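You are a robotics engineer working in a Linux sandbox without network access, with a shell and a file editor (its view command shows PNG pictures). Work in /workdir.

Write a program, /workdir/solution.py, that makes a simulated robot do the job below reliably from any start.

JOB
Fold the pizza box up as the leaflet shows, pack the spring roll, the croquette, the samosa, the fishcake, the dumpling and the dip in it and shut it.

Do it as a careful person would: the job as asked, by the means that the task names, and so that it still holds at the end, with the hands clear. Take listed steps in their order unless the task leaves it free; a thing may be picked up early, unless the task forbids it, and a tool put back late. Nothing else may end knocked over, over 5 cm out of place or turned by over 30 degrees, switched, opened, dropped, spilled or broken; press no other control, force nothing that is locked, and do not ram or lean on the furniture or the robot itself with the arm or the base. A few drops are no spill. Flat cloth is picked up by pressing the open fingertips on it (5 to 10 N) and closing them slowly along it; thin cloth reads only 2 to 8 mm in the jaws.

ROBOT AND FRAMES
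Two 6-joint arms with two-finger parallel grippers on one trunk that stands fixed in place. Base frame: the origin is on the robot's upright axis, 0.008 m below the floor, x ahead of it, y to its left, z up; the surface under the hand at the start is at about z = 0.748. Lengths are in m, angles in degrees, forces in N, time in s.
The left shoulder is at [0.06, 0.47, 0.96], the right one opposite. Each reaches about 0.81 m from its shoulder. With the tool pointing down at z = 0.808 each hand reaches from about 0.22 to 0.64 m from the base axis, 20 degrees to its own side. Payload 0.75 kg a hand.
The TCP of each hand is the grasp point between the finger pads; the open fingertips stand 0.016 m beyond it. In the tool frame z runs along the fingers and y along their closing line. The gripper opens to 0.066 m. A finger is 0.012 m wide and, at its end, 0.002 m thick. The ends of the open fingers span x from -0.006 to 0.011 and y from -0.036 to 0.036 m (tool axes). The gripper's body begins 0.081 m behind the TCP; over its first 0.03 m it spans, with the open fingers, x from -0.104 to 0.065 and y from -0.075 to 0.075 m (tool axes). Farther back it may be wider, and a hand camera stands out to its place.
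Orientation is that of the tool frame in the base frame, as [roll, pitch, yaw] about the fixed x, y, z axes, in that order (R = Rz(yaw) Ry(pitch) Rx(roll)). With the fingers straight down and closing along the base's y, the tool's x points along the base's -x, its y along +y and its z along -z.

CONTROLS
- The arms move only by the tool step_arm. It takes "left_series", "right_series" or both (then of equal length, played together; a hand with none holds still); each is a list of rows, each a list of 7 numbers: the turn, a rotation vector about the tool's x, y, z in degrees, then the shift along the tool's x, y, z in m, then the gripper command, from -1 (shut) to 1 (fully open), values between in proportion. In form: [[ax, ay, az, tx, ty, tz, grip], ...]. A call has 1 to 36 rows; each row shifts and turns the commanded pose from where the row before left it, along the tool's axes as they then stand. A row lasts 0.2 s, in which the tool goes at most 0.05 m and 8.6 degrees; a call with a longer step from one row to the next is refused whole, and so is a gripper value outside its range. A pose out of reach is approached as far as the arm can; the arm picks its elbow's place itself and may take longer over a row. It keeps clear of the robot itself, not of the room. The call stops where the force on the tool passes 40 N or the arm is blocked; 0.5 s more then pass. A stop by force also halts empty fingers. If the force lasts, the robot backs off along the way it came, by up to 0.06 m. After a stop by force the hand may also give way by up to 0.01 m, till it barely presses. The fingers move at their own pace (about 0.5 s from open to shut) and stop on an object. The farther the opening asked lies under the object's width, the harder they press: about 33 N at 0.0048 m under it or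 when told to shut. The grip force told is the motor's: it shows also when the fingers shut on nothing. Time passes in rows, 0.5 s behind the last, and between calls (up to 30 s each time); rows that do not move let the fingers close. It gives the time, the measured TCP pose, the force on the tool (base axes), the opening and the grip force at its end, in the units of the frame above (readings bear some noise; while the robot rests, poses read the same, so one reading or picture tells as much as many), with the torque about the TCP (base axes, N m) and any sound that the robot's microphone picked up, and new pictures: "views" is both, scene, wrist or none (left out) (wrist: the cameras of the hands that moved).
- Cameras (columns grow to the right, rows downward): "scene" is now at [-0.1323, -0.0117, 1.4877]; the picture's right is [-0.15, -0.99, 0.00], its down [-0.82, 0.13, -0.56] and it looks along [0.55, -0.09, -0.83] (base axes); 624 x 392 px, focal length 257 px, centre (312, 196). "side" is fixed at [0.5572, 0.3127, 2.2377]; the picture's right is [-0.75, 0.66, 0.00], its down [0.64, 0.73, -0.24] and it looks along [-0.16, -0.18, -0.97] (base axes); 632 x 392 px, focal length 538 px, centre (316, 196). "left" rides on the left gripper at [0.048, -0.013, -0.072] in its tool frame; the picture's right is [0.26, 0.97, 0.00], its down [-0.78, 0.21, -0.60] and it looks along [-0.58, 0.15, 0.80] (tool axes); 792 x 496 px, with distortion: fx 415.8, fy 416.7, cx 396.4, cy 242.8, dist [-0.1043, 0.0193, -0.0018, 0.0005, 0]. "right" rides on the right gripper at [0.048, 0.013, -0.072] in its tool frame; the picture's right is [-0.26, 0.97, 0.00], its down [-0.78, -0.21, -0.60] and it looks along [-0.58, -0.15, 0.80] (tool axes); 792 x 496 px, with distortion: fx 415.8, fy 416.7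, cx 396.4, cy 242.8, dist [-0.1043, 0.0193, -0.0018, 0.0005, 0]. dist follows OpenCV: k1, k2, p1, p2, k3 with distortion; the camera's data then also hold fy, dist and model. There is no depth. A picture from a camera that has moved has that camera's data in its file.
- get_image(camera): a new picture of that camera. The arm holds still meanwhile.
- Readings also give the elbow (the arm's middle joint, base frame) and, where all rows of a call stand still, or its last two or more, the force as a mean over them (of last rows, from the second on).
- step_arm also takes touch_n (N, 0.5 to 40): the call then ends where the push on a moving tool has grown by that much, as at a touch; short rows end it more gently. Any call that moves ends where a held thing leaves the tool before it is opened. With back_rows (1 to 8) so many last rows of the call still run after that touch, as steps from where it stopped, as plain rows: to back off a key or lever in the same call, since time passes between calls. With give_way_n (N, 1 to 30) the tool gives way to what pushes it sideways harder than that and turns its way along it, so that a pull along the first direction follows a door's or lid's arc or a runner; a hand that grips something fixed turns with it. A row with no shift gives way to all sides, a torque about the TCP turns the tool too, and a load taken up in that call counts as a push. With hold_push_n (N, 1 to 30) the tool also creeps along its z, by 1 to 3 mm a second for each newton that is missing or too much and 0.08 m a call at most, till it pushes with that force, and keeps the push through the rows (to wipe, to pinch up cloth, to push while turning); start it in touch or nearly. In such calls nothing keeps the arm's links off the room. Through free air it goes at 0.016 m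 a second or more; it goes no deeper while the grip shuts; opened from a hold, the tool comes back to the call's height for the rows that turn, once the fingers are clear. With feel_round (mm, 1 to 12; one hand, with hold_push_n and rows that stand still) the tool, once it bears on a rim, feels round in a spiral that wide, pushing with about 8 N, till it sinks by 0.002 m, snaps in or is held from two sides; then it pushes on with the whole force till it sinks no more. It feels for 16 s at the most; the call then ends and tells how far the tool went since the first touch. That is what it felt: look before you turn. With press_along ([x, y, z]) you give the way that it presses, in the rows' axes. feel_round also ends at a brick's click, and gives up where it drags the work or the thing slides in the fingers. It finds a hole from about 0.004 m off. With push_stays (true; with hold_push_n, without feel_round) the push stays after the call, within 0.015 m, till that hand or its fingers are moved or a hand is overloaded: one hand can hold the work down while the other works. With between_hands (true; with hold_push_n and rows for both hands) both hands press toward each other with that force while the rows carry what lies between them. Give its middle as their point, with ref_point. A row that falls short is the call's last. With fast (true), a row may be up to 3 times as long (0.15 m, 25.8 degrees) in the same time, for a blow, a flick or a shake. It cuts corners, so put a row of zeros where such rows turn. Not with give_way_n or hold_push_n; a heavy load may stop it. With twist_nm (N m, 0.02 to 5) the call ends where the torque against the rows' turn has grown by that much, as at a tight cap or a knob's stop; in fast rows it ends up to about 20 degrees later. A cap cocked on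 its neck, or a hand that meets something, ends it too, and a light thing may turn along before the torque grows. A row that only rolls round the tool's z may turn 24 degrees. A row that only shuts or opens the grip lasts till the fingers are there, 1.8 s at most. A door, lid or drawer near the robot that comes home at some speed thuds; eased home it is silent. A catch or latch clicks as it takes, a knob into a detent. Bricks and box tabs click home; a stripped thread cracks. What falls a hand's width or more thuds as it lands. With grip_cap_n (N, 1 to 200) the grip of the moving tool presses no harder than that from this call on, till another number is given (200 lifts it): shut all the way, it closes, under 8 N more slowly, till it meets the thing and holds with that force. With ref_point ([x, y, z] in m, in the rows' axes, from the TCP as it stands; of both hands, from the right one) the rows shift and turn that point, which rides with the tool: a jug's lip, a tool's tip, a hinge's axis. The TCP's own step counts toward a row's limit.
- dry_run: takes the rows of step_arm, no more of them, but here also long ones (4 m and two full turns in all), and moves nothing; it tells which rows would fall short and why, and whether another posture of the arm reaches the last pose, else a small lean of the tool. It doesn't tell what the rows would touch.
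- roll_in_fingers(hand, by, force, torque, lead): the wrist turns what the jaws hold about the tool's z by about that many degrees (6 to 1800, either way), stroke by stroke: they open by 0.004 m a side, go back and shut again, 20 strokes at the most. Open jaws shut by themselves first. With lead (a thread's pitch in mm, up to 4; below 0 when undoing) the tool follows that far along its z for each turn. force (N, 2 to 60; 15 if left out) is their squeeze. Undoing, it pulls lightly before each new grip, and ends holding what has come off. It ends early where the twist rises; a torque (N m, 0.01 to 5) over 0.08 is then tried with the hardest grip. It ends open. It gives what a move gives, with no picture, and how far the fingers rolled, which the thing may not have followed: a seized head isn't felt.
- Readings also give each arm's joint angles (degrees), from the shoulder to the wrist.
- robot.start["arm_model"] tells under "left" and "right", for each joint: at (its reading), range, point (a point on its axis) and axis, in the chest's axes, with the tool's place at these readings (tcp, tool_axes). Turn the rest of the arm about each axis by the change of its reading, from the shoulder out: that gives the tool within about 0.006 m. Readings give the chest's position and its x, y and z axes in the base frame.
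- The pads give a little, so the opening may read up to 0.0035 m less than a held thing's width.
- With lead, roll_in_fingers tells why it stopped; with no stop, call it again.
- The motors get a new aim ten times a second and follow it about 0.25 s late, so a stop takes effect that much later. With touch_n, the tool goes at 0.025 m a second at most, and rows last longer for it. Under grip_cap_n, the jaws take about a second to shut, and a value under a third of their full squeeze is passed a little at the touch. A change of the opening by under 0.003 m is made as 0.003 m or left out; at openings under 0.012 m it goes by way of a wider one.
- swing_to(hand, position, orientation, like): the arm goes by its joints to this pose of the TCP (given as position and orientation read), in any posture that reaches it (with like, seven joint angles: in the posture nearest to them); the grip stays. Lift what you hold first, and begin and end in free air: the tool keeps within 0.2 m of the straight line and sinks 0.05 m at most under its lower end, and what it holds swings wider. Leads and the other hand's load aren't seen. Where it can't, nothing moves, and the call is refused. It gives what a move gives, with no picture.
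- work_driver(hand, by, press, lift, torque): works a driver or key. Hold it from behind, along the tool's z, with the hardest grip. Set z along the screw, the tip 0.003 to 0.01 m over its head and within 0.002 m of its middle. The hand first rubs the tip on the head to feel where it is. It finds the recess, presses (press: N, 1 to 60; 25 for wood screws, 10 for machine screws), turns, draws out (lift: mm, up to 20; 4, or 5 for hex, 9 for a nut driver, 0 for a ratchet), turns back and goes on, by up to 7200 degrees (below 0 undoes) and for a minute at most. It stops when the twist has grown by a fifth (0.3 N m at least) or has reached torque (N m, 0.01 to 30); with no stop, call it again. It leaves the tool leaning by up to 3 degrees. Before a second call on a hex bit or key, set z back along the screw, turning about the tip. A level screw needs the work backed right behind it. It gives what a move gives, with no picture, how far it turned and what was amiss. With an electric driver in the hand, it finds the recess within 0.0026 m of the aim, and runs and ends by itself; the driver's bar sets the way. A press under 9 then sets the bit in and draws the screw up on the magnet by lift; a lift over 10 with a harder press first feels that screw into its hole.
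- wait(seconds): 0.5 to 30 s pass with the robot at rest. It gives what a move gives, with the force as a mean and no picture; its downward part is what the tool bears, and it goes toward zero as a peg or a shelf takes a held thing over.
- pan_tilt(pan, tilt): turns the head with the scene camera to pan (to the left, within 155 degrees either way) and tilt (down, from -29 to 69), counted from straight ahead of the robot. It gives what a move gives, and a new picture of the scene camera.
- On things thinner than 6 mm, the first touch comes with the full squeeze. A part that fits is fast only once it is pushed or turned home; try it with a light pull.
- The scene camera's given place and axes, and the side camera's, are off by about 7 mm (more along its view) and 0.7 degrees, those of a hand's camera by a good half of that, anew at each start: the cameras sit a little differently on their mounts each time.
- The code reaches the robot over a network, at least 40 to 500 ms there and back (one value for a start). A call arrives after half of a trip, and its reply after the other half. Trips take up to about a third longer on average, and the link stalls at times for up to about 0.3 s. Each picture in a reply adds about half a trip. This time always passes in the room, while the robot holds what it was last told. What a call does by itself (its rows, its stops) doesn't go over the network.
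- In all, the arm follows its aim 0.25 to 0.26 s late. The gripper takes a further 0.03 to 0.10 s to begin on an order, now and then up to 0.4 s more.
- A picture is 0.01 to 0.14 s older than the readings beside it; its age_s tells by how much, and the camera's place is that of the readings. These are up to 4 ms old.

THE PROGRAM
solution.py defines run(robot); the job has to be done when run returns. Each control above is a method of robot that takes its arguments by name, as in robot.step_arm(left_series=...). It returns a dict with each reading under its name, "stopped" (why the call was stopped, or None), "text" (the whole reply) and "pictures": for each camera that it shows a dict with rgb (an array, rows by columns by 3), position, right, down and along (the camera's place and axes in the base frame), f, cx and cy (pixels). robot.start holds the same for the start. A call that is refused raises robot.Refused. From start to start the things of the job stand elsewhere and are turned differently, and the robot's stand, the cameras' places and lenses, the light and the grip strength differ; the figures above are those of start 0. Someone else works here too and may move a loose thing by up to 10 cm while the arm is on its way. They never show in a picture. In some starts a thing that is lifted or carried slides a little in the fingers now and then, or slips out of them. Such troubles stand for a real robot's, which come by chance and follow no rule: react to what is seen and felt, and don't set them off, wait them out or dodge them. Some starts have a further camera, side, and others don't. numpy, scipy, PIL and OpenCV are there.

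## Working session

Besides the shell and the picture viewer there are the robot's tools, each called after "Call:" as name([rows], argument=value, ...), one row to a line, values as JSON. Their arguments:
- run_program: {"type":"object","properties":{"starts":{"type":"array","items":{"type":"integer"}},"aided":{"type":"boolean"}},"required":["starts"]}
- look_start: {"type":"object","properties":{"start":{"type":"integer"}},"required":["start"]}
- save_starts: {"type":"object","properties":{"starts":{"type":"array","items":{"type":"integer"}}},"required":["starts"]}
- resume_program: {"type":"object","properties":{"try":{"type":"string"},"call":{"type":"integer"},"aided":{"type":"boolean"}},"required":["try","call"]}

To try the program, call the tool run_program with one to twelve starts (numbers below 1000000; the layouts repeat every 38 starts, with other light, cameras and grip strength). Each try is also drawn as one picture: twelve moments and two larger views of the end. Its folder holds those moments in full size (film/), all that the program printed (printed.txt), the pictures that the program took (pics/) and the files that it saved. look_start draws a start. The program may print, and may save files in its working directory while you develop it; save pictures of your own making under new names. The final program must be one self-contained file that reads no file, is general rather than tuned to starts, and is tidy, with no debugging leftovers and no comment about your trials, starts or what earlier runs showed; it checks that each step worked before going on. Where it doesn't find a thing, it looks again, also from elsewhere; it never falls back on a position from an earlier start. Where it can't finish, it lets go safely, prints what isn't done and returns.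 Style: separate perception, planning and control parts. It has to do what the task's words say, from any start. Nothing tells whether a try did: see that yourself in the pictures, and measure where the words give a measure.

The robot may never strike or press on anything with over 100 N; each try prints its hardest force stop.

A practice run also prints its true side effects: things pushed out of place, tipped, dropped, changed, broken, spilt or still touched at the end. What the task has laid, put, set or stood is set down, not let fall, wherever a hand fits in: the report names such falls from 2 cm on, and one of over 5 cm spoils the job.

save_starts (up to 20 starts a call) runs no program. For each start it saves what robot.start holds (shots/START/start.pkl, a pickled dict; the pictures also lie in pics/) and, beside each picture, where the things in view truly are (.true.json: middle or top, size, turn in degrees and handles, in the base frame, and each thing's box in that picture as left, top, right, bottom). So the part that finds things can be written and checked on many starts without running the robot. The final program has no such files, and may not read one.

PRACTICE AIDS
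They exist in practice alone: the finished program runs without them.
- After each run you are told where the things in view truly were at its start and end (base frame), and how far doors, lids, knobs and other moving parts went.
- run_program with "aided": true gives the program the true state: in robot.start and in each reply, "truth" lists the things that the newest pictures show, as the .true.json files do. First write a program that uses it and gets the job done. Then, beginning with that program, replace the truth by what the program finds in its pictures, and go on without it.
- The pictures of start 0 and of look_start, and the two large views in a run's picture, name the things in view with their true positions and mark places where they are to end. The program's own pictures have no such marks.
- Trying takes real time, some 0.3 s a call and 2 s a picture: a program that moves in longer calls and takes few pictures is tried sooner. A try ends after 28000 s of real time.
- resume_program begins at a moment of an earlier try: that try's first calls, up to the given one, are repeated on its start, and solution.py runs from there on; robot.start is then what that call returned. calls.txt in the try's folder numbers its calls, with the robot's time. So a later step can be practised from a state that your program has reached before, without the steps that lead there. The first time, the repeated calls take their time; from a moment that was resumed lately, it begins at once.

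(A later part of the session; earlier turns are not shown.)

View /tmp/m.png

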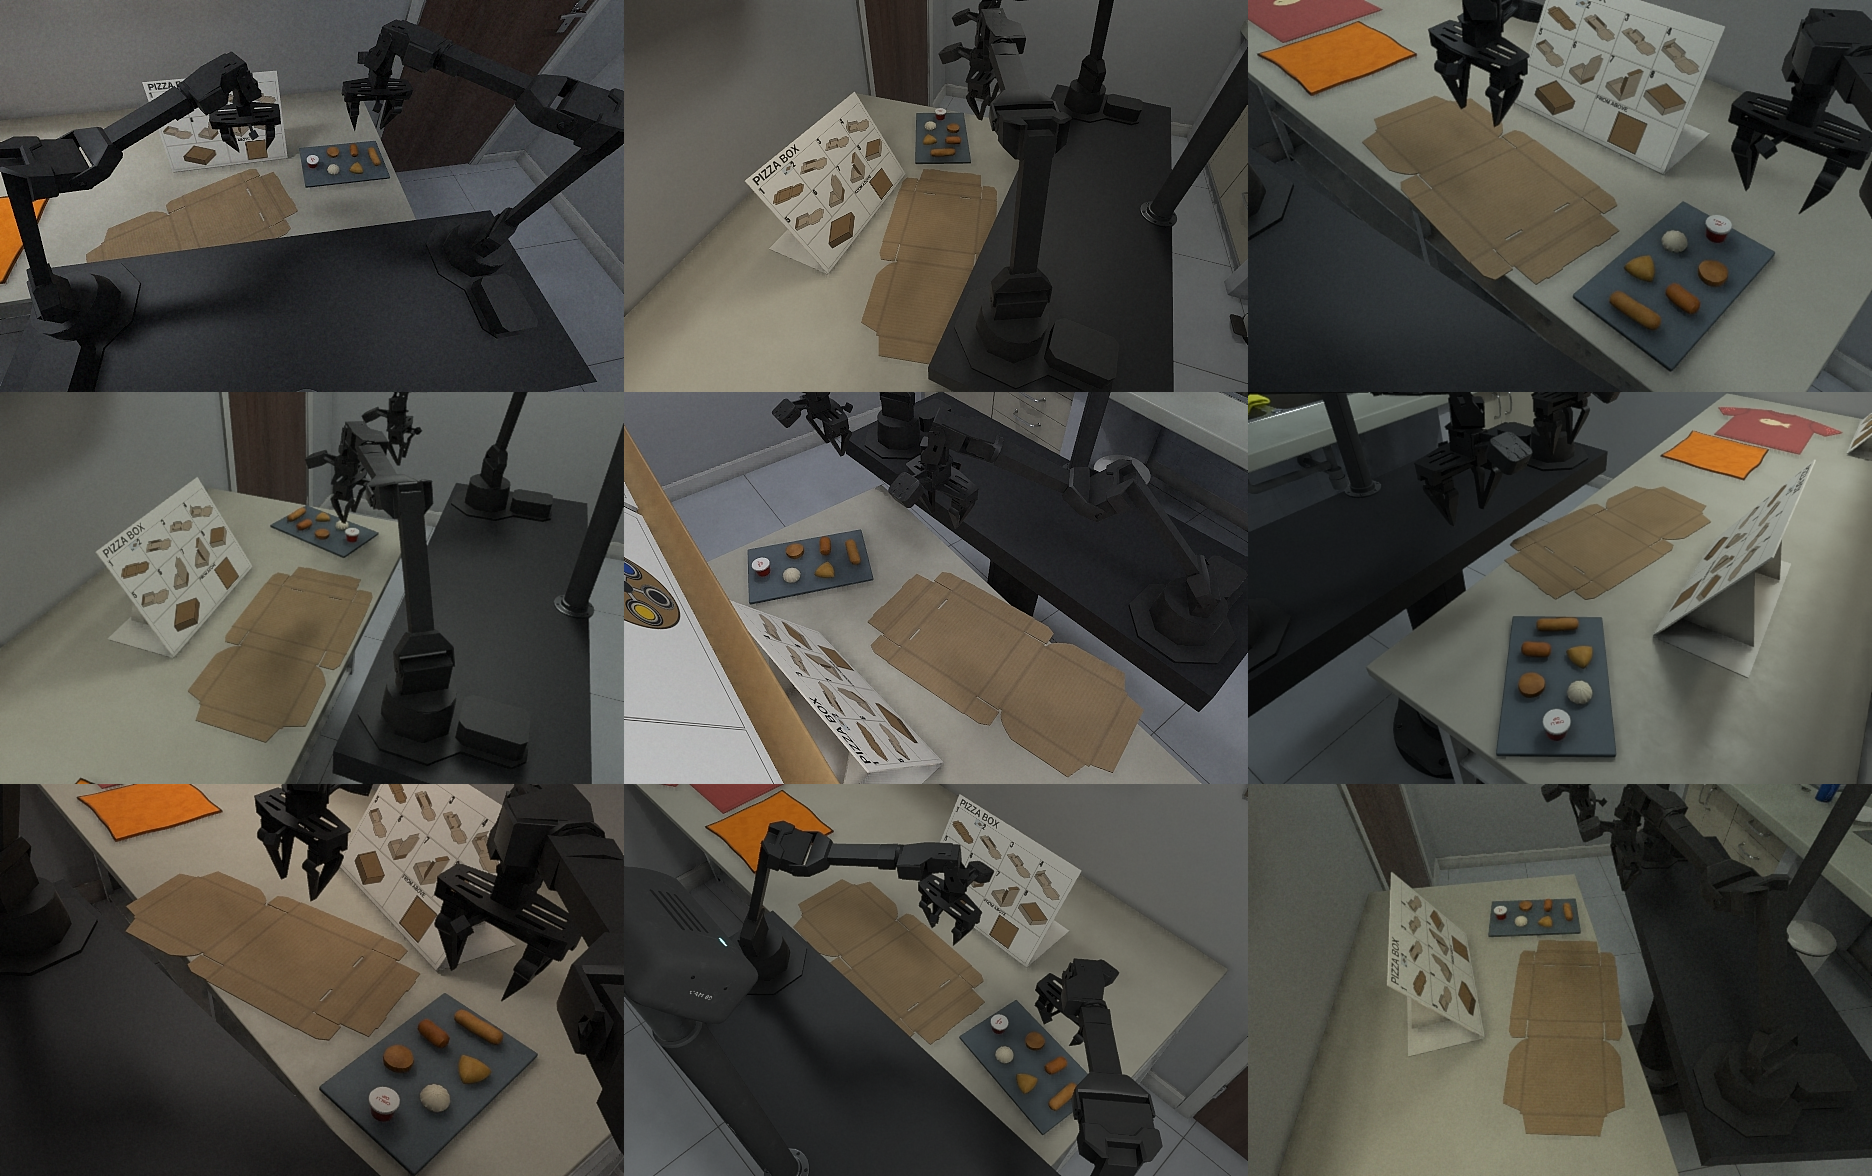

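View /tmp/m2.png

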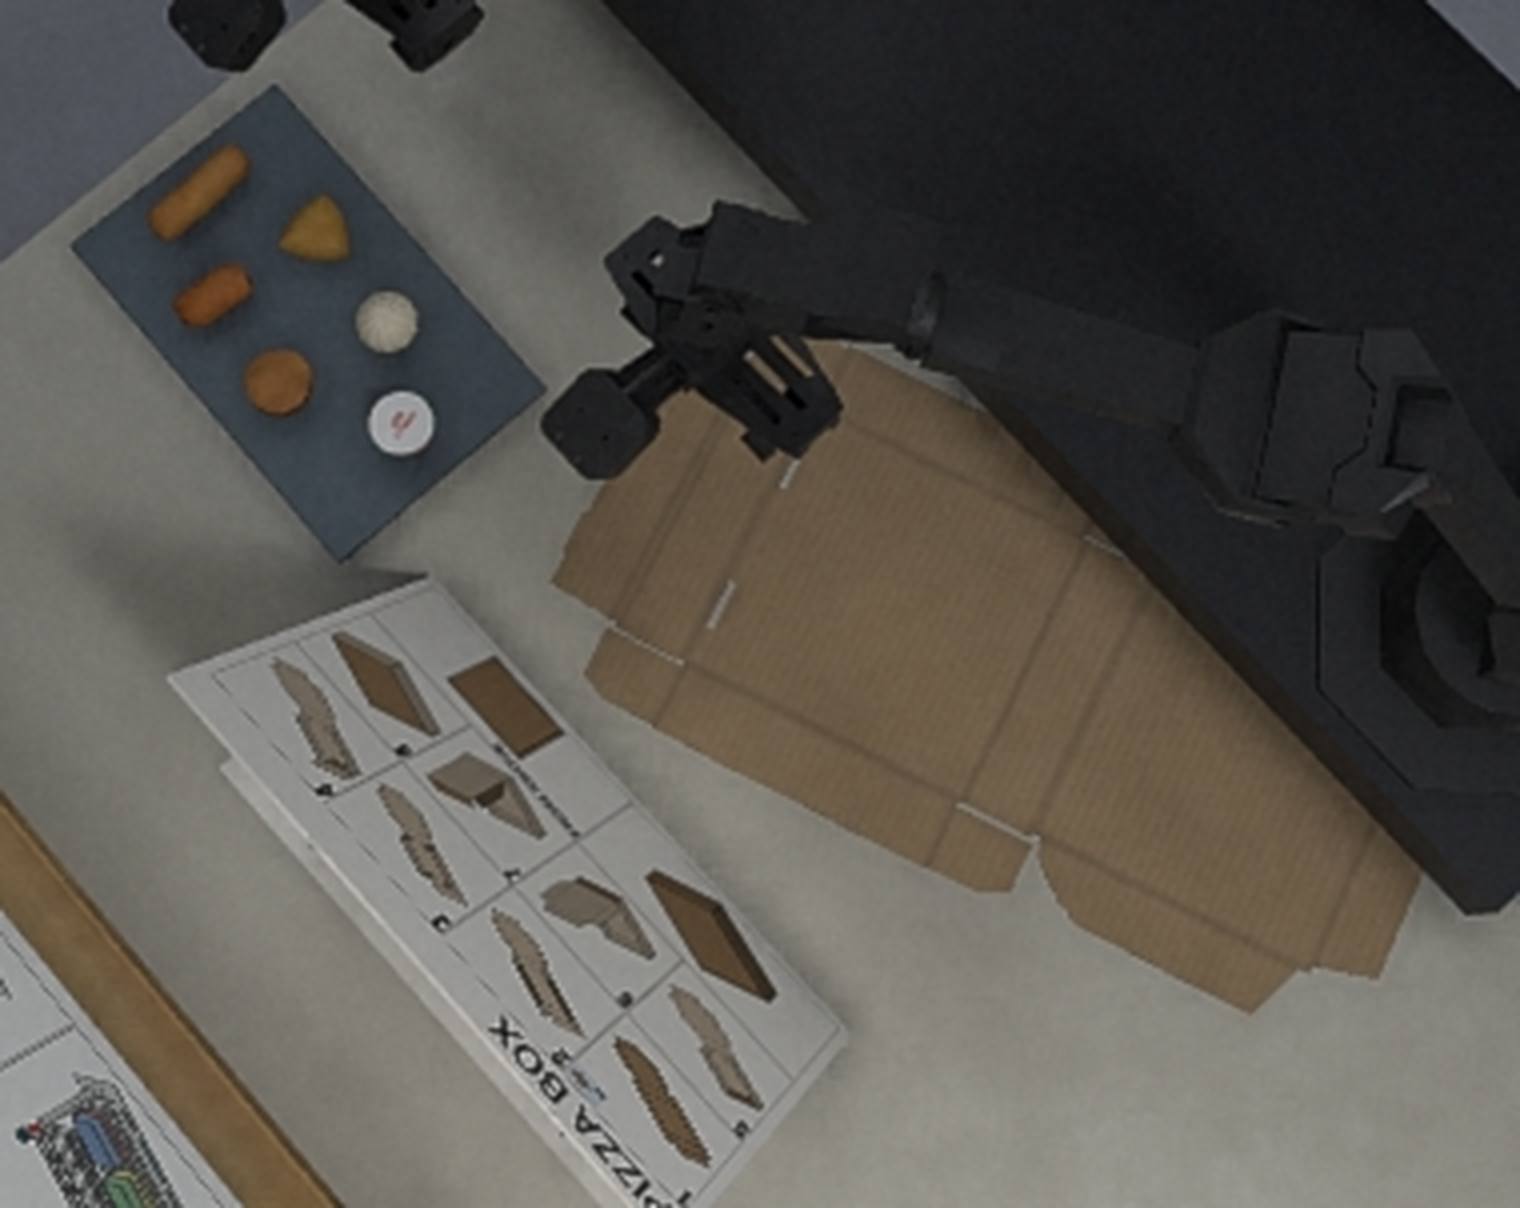

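```bash
cd /workdir; cat > summ.py <<'E'
import json,pickle,glob,numpy as np
for s in range(40):
    th={}
    for f in glob.glob(f'shots/{s}/pics/*.true.json'):
        for t in json.load(open(f))['things']: th[t['name']]=t
    st=pickle.load(open(f'shots/{s}/start.pkl','rb'))
    b=th.get('pizza box',{}); c=th.get('chopping board',{})
    print(s,'box',b.get('centre'),b.get('size'),b.get('yaw'),'board',c.get('centre'),c.get('yaw'),'side' in st['pictures'],st['left_position'],st['right_position'],st.get('head pan, tilt'), st['chest position'][2], st['pictures']['scene']['position'], st['pictures']['scene']['f'], st['pictures']['left']['f'], len(th), st['arm_model']['left']['point'][0])
E
python3 summ.py
```

```text
0 box [0.317, 0.192, 0.75] [0.203, 0.213, 0.003] 21.0 board [0.489, -0.233, 0.753] 0.0 True [0.3463, 0.0664, 1.0279] [0.3471, -0.2333, 1.0601] [-8.8, 56.0] 0.9599 [-0.1323 -0.0117  1.4877] 257.4 415.8 16 [0.06, 0.47, -0.0481]
1 box [0.328, 0.188, 0.75] [0.203, 0.213, 0.003] 16.0 board [0.498, -0.184, 0.754] -154.0 True [0.2771, 0.0849, 1.0753] [0.3599, -0.2126, 1.0542] None 0.96 [0.0545 0.8323 1.5456] 361.1 415.8 16 [0.06, 0.47, -0.0481]
2 box [0.439, 0.196, 0.746] [0.203, 0.213, 0.003] -13.0 board [0.453, -0.165, 0.75] -97.0 True [0.3299, 0.1277, 1.0247] [0.4247, -0.2718, 1.0098] None 0.96 [-0.1286 -0.3543  1.4333] 538.5 415.8 16 [0.06, 0.47, -0.048]
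3 box [0.425, 0.165, 0.739] [0.203, 0.213, 0.003] 2.0 board [0.538, -0.276, 0.743] 73.0 True [0.3479, 0.0592, 1.0071] [0.3189, -0.323, 1.0109] None 0.96 [-0.0121  1.1592  1.6099] 533.8 415.8 16 [0.06, 0.47, -0.0481]
4 box [0.387, 0.142, 0.739] [0.203, 0.213, 0.003] 11.0 board [0.521, -0.3, 0.743] -118.0 True [0.352, 0.0272, 1.0293] [0.36, -0.3481, 1.0112] None 0.96 [0.8479 0.5438 1.6659] 472.0 415.8 16 [0.06, 0.47, -0.048]
5 box [0.336, 0.27, 0.734] [0.203, 0.213, 0.003] -13.0 board [0.511, -0.133, 0.737] -145.0 True [0.3169, 0.1572, 1.0397] [0.3285, -0.1278, 1.0251] None 0.9599 [ 0.7988 -0.5347  1.3803] 429.5 415.8 16 [0.06, 0.47, -0.048]
6 box [0.44, 0.202, 0.733] [0.203, 0.213, 0.003] 12.0 board [0.409, -0.144, 0.737] 89.0 True [0.3411, 0.0909, 1.0122] [0.366, -0.2005, 1.0119] None 0.96 [-0.0888 -0.3898  1.4193] 538.5 415.8 16 [0.06, 0.47, -0.048]
7 box [0.337, 0.248, 0.744] [0.203, 0.213, 0.003] -3.0 board [0.366, -0.164, 0.747] -9.0 True [0.3393, 0.1013, 1.0375] [0.3596, -0.2117, 0.9763] None 0.9599 [-0.2219 -0.4131  1.9391] 538.5 415.8 16 [0.06, 0.47, -0.0481]
8 box [0.416, 0.12, 0.745] [0.203, 0.213, 0.003] -4.0 board [0.51, -0.219, 0.748] -89.0 True [0.2861, 0.0412, 1.0643] [0.3519, -0.2243, 1.0557] None 0.9599 [0.4653 0.7758 1.5507] 355.7 415.8 16 [0.06, 0.47, -0.0481]
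9 box [0.309, 0.082, 0.746] [0.203, 0.213, 0.003] 22.0 board [0.44, -0.319, 0.75] 33.0 True [0.2849, -0.0352, 0.9462] [0.307, -0.351, 1.0009] None 0.9599 [ 0.816  -0.674   1.4214] 432.3 415.8 16 [0.06, 0.47, -0.0481]
10 box [0.253, 0.247, 0.742] [0.203, 0.213, 0.003] 2.0 board [0.378, -0.158, 0.745] -161.0 True [0.2762, 0.0878, 1.0488] [0.3408, -0.242, 1.0622] [13.0, 62.8] 0.9601 [-0.1416  0.0151  1.4792] 300.0 415.8 16 [0.06, 0.47, -0.048]
11 box [0.423, 0.169, 0.74] [0.203, 0.213, 0.003] -16.0 board [0.451, -0.251, 0.743] -82.0 True [0.3515, 0.0235, 0.9941] [0.4384, -0.4092, 1.0384] None 0.96 [-0.3761 -0.6266  2.2663] 538.5 415.8 16 [0.06, 0.47, -0.048]
12 box [0.414, 0.244, 0.748] [0.203, 0.213, 0.003] 1.0 board [0.443, -0.119, 0.752] -85.0 True [0.3348, 0.1121, 1.0426] [0.3896, -0.145, 0.9508] None 0.9599 [ 0.8605 -0.4055  1.4309] 523.2 415.8 16 [0.06, 0.47, -0.048]
13 box [0.402, 0.259, 0.742] [0.203, 0.213, 0.003] 5.0 board [0.408, -0.138, 0.745] 73.0 True [0.3328, 0.1198, 1.0309] [0.2688, -0.1068, 1.0659] None 0.96 [0.7556 0.7375 1.582 ] 393.5 415.8 16 [0.06, 0.47, -0.0481]
14 box [0.355, 0.228, 0.738] [0.203, 0.213, 0.003] 7.0 board [0.381, -0.117, 0.741] -94.0 True [0.3125, 0.1667, 1.039] [0.3269, -0.1348, 1.0429] None 0.9599 [-0.0682 -0.3698  1.4644] 502.4 415.8 16 [0.06, 0.47, -0.048]
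15 box [0.563, 0.196, 0.733] [0.203, 0.213, 0.003] -25.0 board [0.357, -0.191, 0.736] -140.0 True [0.3366, 0.109, 1.0344] [0.3442, -0.2375, 1.0542] None 0.9601 [0.774  1.2788 1.5542] 503.3 415.8 16 [0.06, 0.47, -0.048]
16 box [0.314, 0.058, 0.744] [0.203, 0.213, 0.003] 9.0 board None None True [0.2854, -0.0354, 0.9444] [0.3462, -0.3678, 1.0732] None 0.9602 [ 0.8669 -0.359   1.5975] 454.9 415.8 16 [0.06, 0.47, -0.0481]
17 box [0.384, 0.163, 0.746] [0.203, 0.213, 0.003] -4.0 board [0.441, -0.237, 0.75] -56.0 True [0.2872, 0.0269, 1.0498] [0.3318, -0.2543, 1.0546] None 0.96 [-0.2385 -0.9368  2.1306] 538.5 415.8 16 [0.06, 0.47, -0.048]
18 box [0.392, 0.189, 0.751] [0.203, 0.213, 0.003] 5.0 board [0.432, -0.176, 0.754] 95.0 True [0.3421, 0.0876, 1.0095] [0.3872, -0.2706, 0.9892] None 0.9601 [0.4238 0.9718 1.3634] 401.9 415.8 16 [0.06, 0.47, -0.0481]
19 box [0.362, 0.089, 0.739] [0.203, 0.213, 0.003] -7.0 board None None True [0.3475, 0.0576, 0.9981] [0.3502, -0.228, 1.0363] None 0.96 [ 0.078  -0.4151  1.6331] 534.7 415.8 16 [0.06, 0.47, -0.048]
20 box [0.358, 0.299, 0.733] [0.203, 0.213, 0.003] -13.0 board [0.406, -0.125, 0.736] -141.0 True [0.2647, 0.1179, 1.0652] [0.3194, -0.1499, 1.0044] None 0.9599 [0.0089 0.8909 1.5304] 365.9 415.8 16 [0.06, 0.47, -0.048]
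21 box [0.372, 0.108, 0.746] [0.203, 0.213, 0.003] -10.0 board None None True [0.3499, 0.0424, 1.0077] [0.4037, -0.3855, 1.0606] None 0.9599 [0.6178 1.1503 1.5507] 538.5 415.8 16 [0.06, 0.47, -0.0481]
22 box [0.48, 0.208, 0.749] [0.203, 0.213, 0.003] -8.0 board None None True [0.344, 0.0804, 1.0199] [0.2929, -0.7485, 1.0474] None 0.9601 [-0.0595  1.4351  1.9761] 538.5 415.8 16 [0.06, 0.47, -0.048]
23 box [0.434, 0.171, 0.741] [0.203, 0.213, 0.003] -9.0 board None None True [0.3417, 0.0877, 0.9885] [0.3586, -0.2135, 1.0447] None 0.96 [ 0.9271 -0.2915  1.5839] 507.0 415.8 16 [0.06, 0.47, -0.0481]
24 box [0.437, 0.231, 0.75] [0.203, 0.213, 0.003] -9.0 board [0.548, -0.237, 0.754] 92.0 True [0.273, 0.0969, 1.0544] [0.389, -0.2829, 1.0226] None 0.96 [0.3126 0.9631 1.461 ] 354.9 415.8 16 [0.06, 0.47, -0.0481]
25 box [0.348, 0.246, 0.742] [0.203, 0.213, 0.003] -7.0 board [0.378, -0.215, 0.746] 176.0 True [0.2791, 0.0773, 1.0471] [0.353, -0.2667, 0.9805] None 0.9599 [ 0.7279 -0.4025  1.598 ] 513.1 415.8 16 [0.06, 0.47, -0.0481]
26 box [0.399, 0.163, 0.751] [0.203, 0.213, 0.003] -16.0 board [0.495, -0.249, 0.754] -177.0 True [0.2837, 0.054, 1.0763] [0.3743, -0.2698, 1.0769] None 0.9599 [-0.4127 -1.0563  1.8866] 538.5 415.8 16 [0.06, 0.47, -0.048]
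27 box [0.288, 0.146, 0.742] [0.203, 0.213, 0.003] 20.0 board [0.47, -0.202, 0.746] 35.0 True [0.3501, 0.0426, 0.9943] [0.4551, -0.2833, 0.974] None 0.96 [ 0.8322 -0.2561  1.6511] 421.0 415.8 16 [0.06, 0.47, -0.048]
28 box [0.429, 0.052, 0.75] [0.203, 0.213, 0.003] -6.0 board [0.488, -0.282, 0.753] -80.0 True [0.2884, 0.0006, 1.0385] [0.3936, -0.3546, 1.002] None 0.96 [0.0795 0.7079 1.4612] 382.9 415.8 16 [0.06, 0.47, -0.048]
29 box [0.435, 0.151, 0.751] [0.203, 0.213, 0.003] -13.0 board [0.568, -0.289, 0.754] 98.0 True [0.2865, 0.0324, 1.0506] [0.3817, -0.3311, 1.0759] None 0.9599 [0.2205 0.6762 1.6659] 345.8 415.8 16 [0.06, 0.47, -0.048]
30 box [0.316, 0.162, 0.737] [0.203, 0.213, 0.003] 10.0 board [0.544, -0.211, 0.74] -68.0 True [0.3482, 0.0556, 1.0335] [0.3772, -0.2317, 1.011] None 0.9601 [0.6468 1.0646 1.7477] 538.5 415.8 16 [0.06, 0.47, -0.0481]
31 box [0.406, 0.104, 0.738] [0.203, 0.213, 0.003] -2.0 board None None True [0.2877, 0.0057, 0.9397] [0.2951, -0.4266, 1.0636] None 0.9599 [0.4298 0.843  1.4319] 345.8 415.8 16 [0.06, 0.47, -0.0481]
32 box [0.393, 0.086, 0.733] [0.203, 0.213, 0.003] 20.0 board None None True [0.3464, 0.0628, 0.9766] [0.3793, -0.2996, 1.0343] None 0.9599 [-0.0534 -1.0517  2.1096] 538.5 415.8 16 [0.06, 0.47, -0.048]
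33 box [0.385, 0.206, 0.736] [0.203, 0.213, 0.003] 3.0 board [0.401, -0.256, 0.74] -9.0 True [0.3452, 0.0742, 0.9964] [0.3976, -0.2584, 1.0086] None 0.9601 [-0.2415 -0.3786  1.514 ] 538.5 415.8 16 [0.06, 0.47, -0.048]
34 box [0.336, 0.052, 0.743] [0.203, 0.213, 0.003] 14.0 board [0.421, -0.259, 0.746] 108.0 True [0.2894, 0.0063, 1.0599] [0.3351, -0.3488, 1.0009] None 0.9602 [ 0.7521 -0.5174  1.5029] 484.5 415.8 16 [0.06, 0.47, -0.048]
35 box [0.364, 0.124, 0.746] [0.203, 0.213, 0.003] 0.0 board [0.495, -0.299, 0.749] -7.0 True [0.352, -0.0076, 0.9738] [0.3985, -0.4018, 1.027] None 0.96 [ 0.7858 -0.3689  1.6783] 425.4 415.8 16 [0.06, 0.47, -0.0481]
36 box [0.452, 0.051, 0.735] [0.203, 0.213, 0.003] 6.0 board [0.404, -0.377, 0.738] -100.0 True [0.2875, -0.0001, 0.935] [0.2942, -0.4408, 1.0258] None 0.96 [0.1594 0.544  1.6853] 325.7 415.8 16 [0.06, 0.47, -0.0481]
37 box [0.371, 0.321, 0.734] [0.203, 0.213, 0.003] -13.0 board [0.42, -0.071, 0.738] 91.0 True [0.3658, 0.2025, 1.0316] [0.3992, -0.1171, 0.9634] None 0.96 [0.116  0.9098 1.5714] 382.7 415.8 16 [0.06, 0.47, -0.0481]
38 box [0.317, 0.192, 0.741] [0.203, 0.213, 0.003] 21.0 board [0.489, -0.233, 0.744] 0.0 True [0.352, 0.0147, 1.0023] [0.3461, -0.2344, 1.0036] [-8.5, 60.3] 0.96 [-0.1374 -0.0104  1.4822] 315.4 415.8 16 [0.06, 0.47, -0.0481]
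39 box [0.328, 0.188, 0.748] [0.203, 0.213, 0.003] 16.0 board None None True [0.3292, 0.1292, 0.9883] [0.3171, -0.1563, 1.07] None 0.9599 [ 0.8608 -0.2869  1.6104] 421.0 415.8 16 [0.06, 0.47, -0.0481]
```

```bash
cd /workdir; cat > mont.py <<'E'
import sys
from PIL import Image, ImageDraw
def mont(files,out,cols=3,scale=1.0,labels=None):
    ims=[Image.open(f).convert('RGB') if isinstance(f,str) else f for f in files]
    w=int(max(i.width for i in ims)*scale); h=int(max(i.height for i in ims)*scale)
    rows=(len(ims)+cols-1)//cols
    W=Image.new('RGB',(w*cols,h*rows)); d=ImageDraw.Draw(W)
    for i,im in enumerate(ims):
        if scale!=1: im=im.resize((int(im.width*scale),int(im.height*scale)),Image.LANCZOS)
        W.paste(im,((i%cols)*w,(i//cols)*h))
        l=labels[i] if labels else (files[i] if isinstance(files[i],str) else str(i))
        d.text(((i%cols)*w+3,(i//cols)*h+3),l[-40:],fill=(255,255,0))
    W.save(out)
if __name__=='__main__':
    mont(sys.argv[4:],sys.argv[1],int(sys.argv[2]),float(sys.argv[3]))
E
python3 mont.py /tmp/m.png 4 0.8 $(for s in $(seq 0 19); do echo shots/$s/pics/000_side.png; done)
python3 mont.py /tmp/m2.png 4 0.8 $(for s in $(seq 20 39); do echo shots/$s/pics/000_side.png; done)
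```

```text
(no output)
```

View /tmp/m.png

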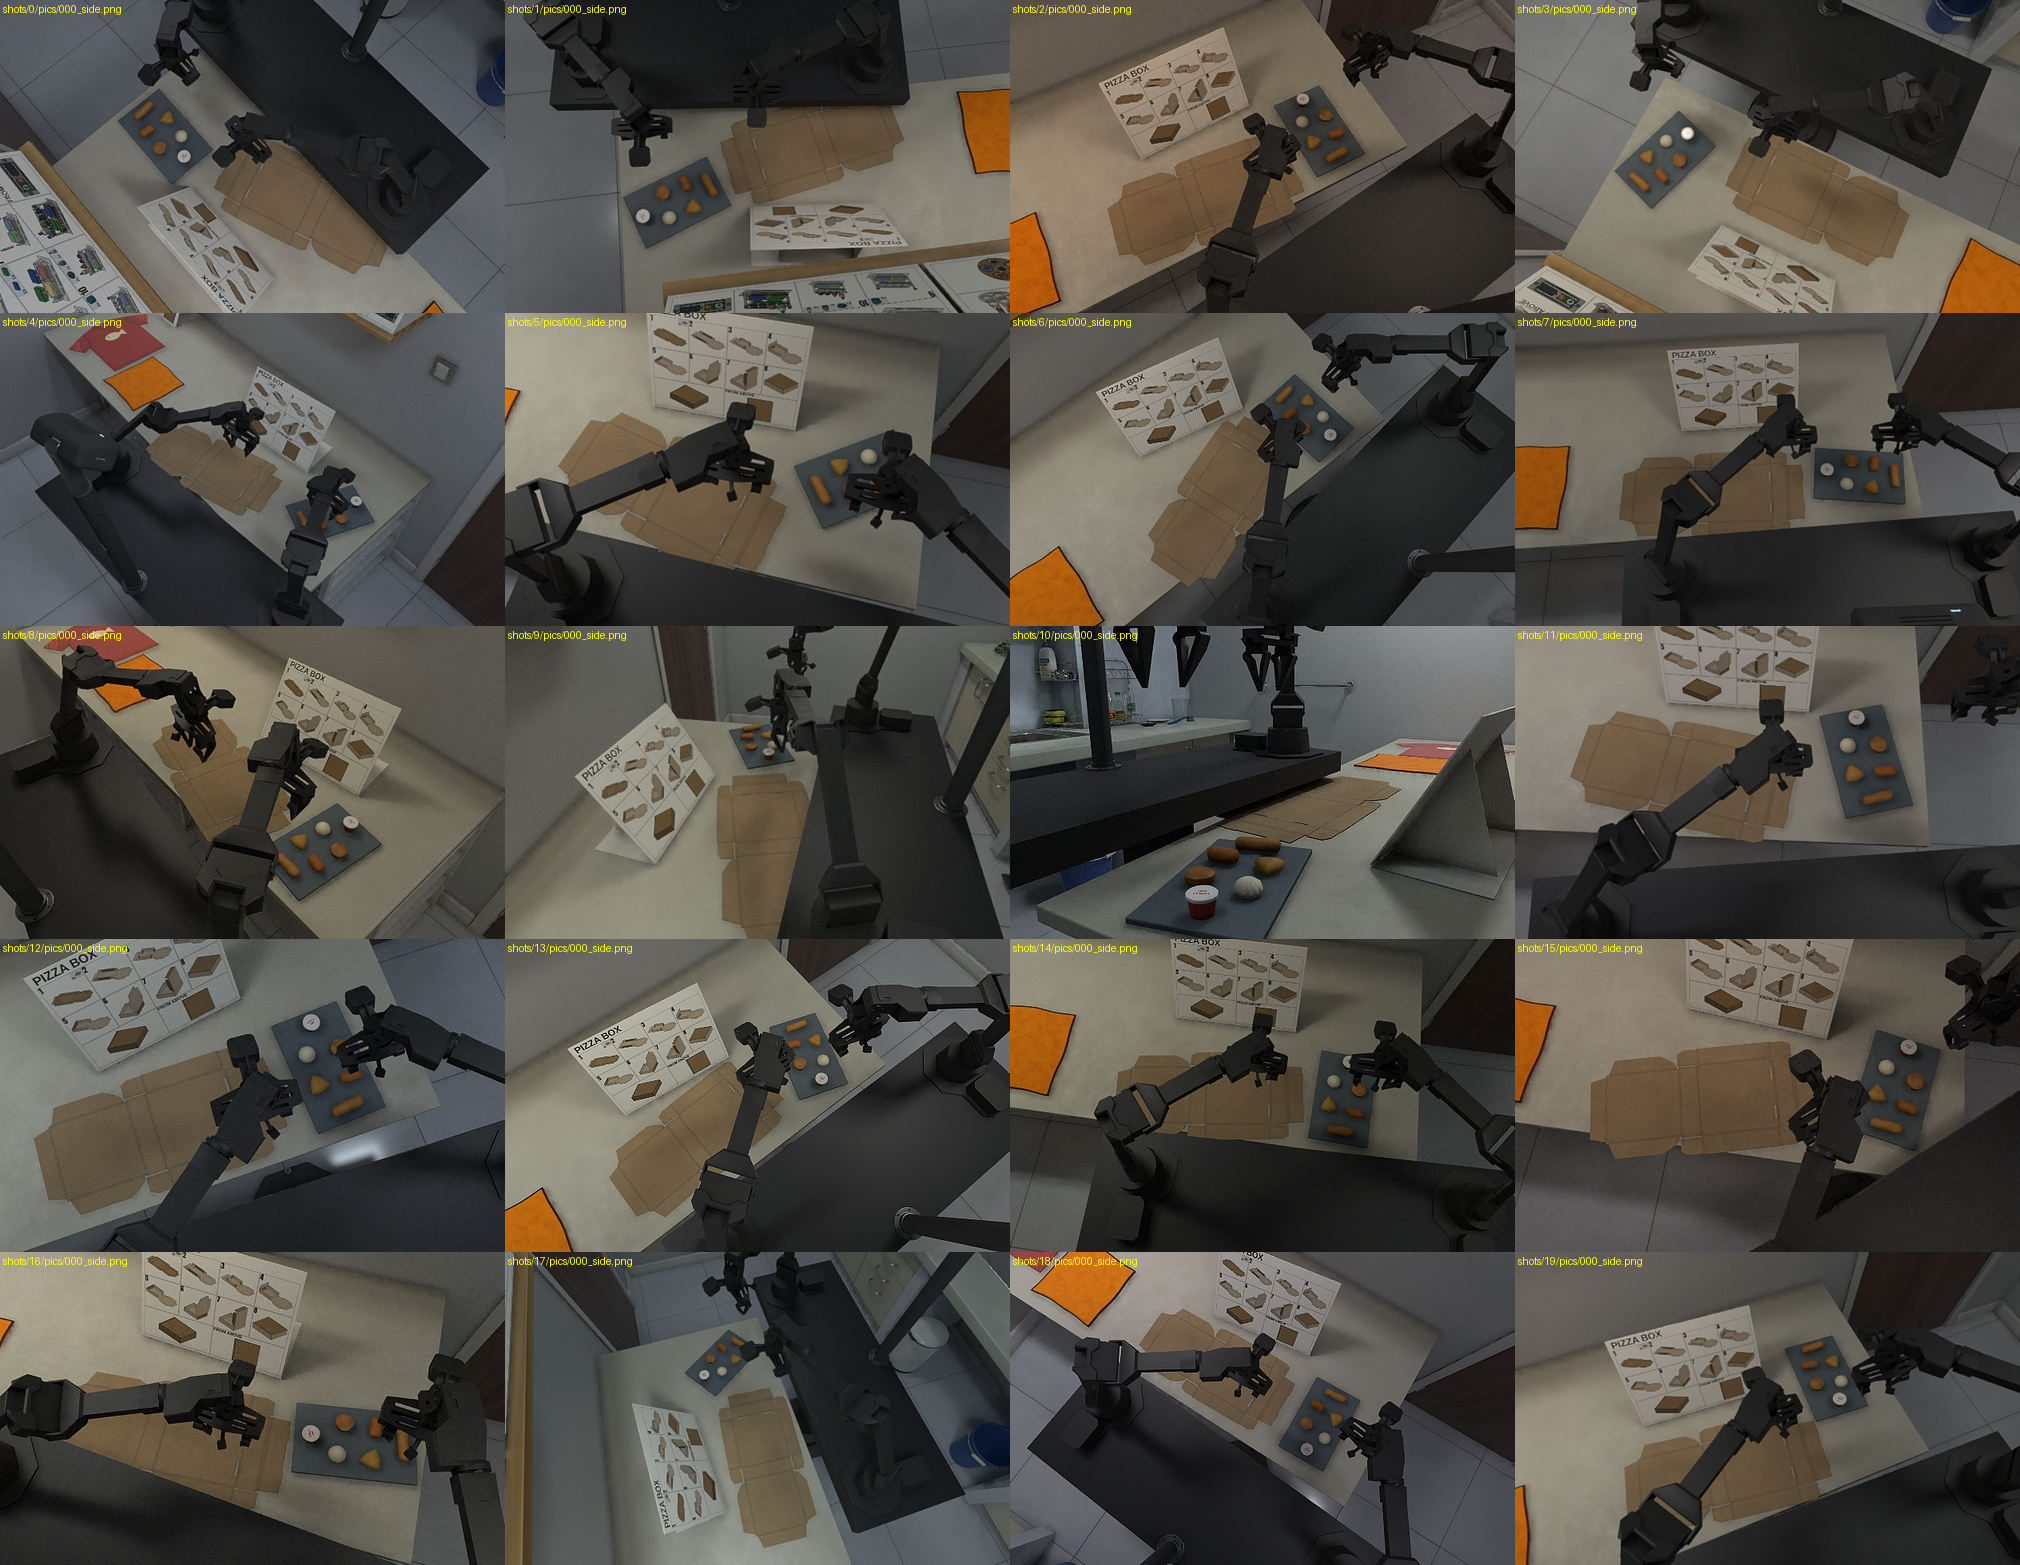

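View /tmp/m2.png

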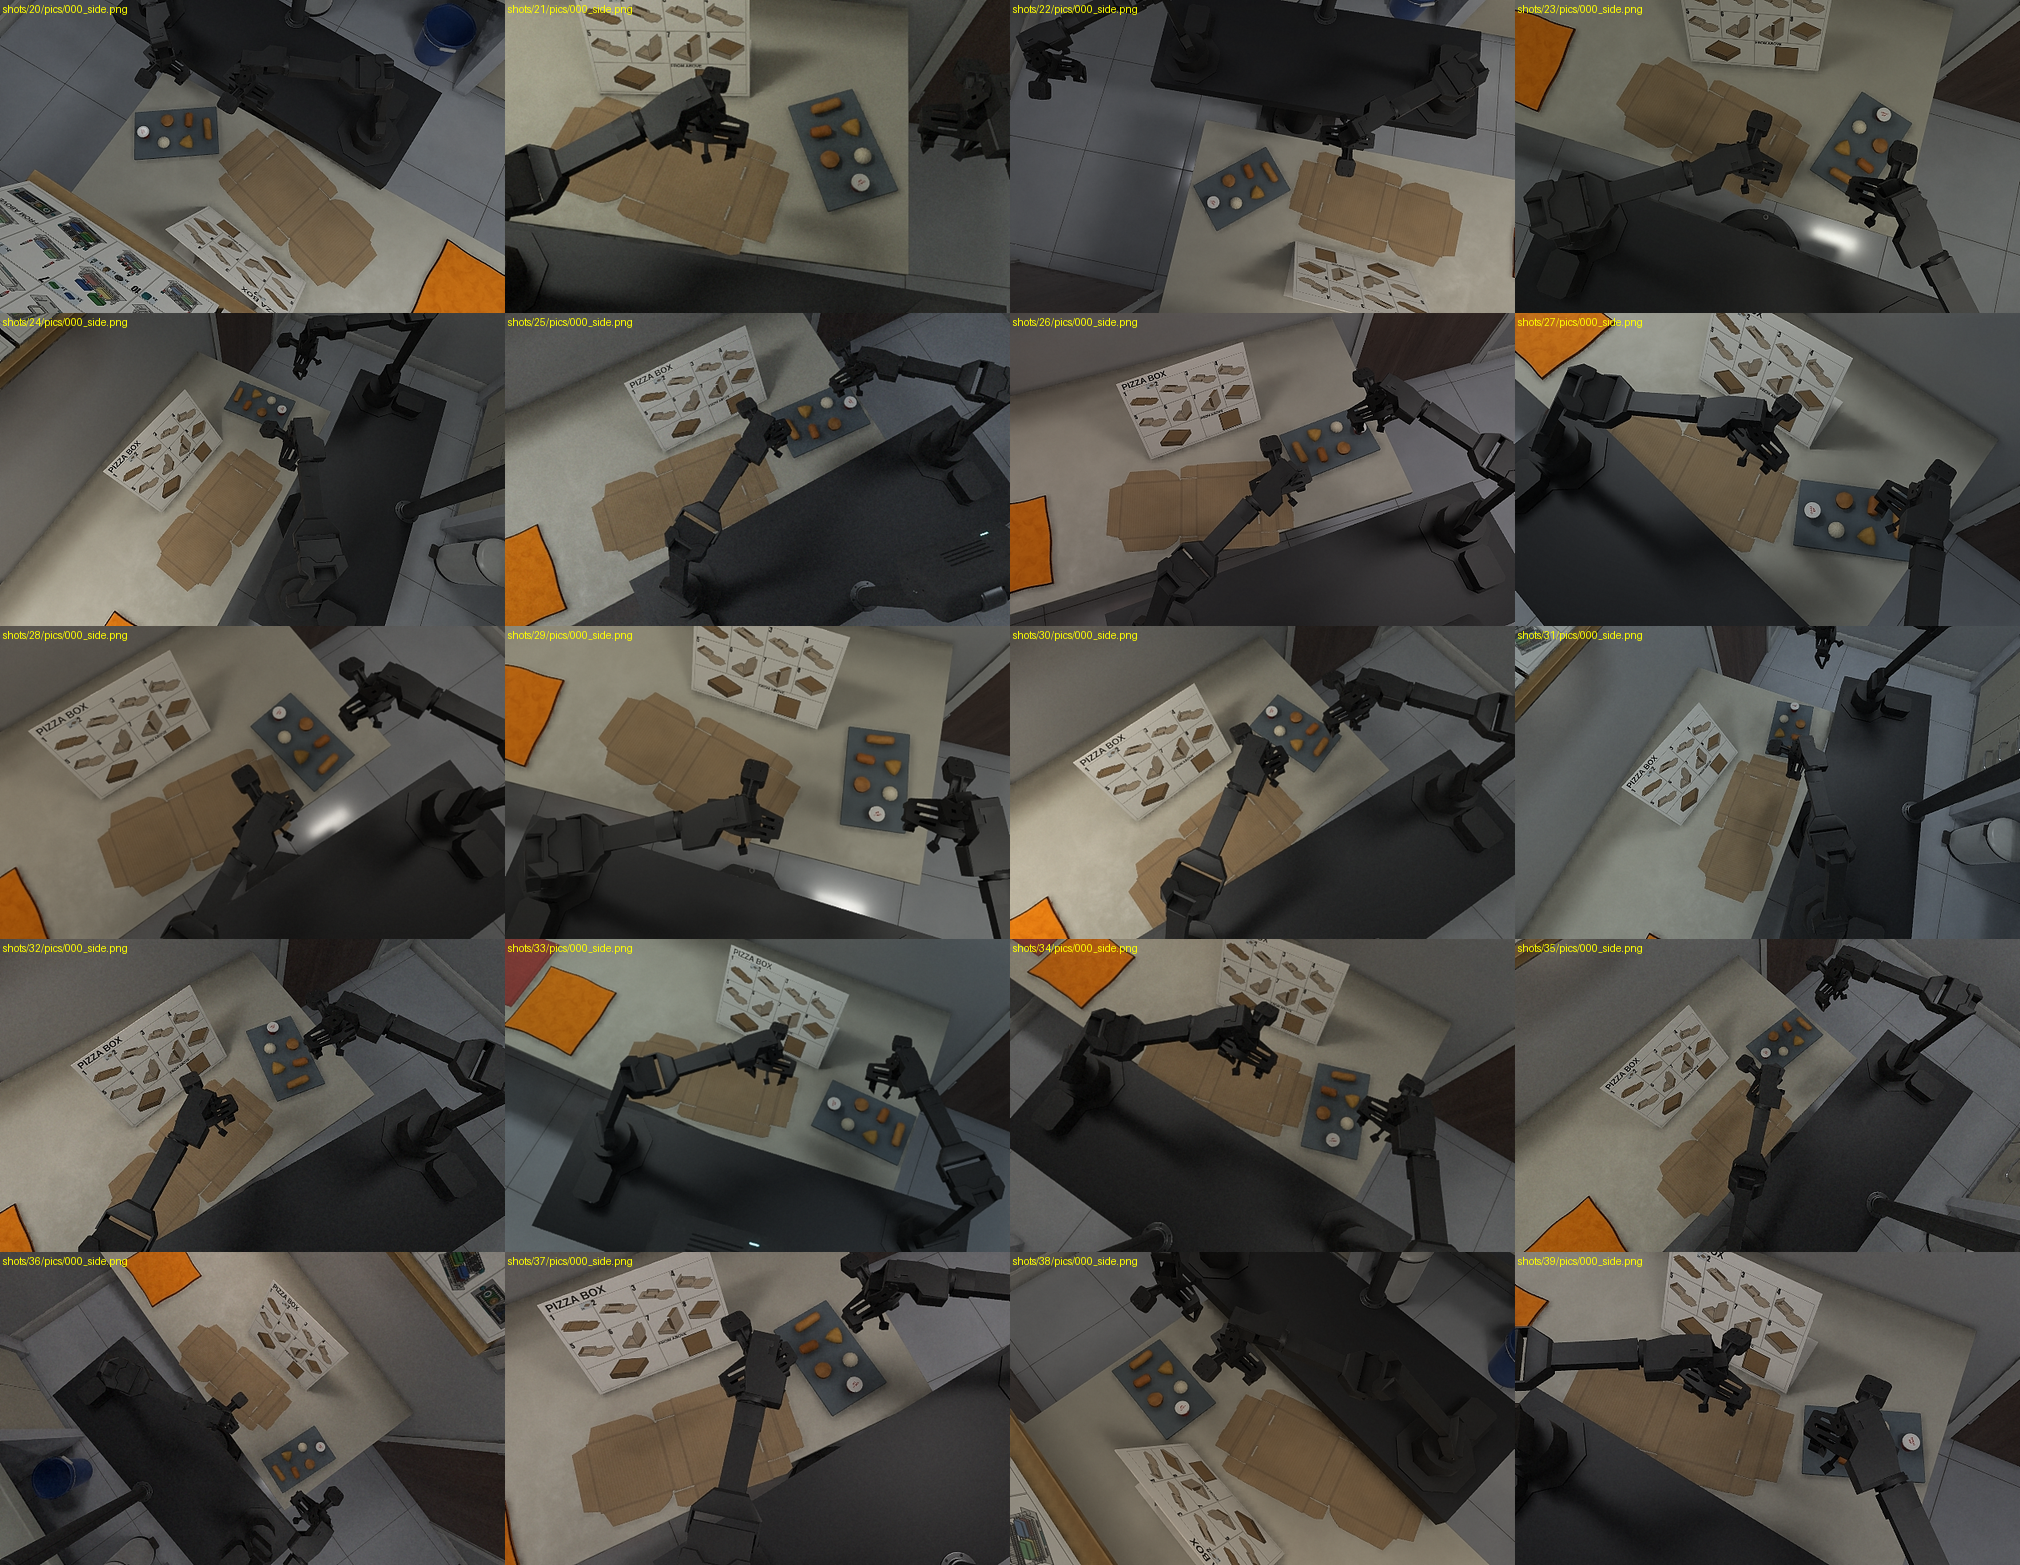

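```bash
cd /workdir; python3 - <<'E'
from PIL import Image
from mont import mont
mont([Image.open(f'shots/{s}/pics/000_left.png').rotate(180) for s in range(0,20)],'/tmp/m.png',4,0.6)
E
```

```text
(no output)
```

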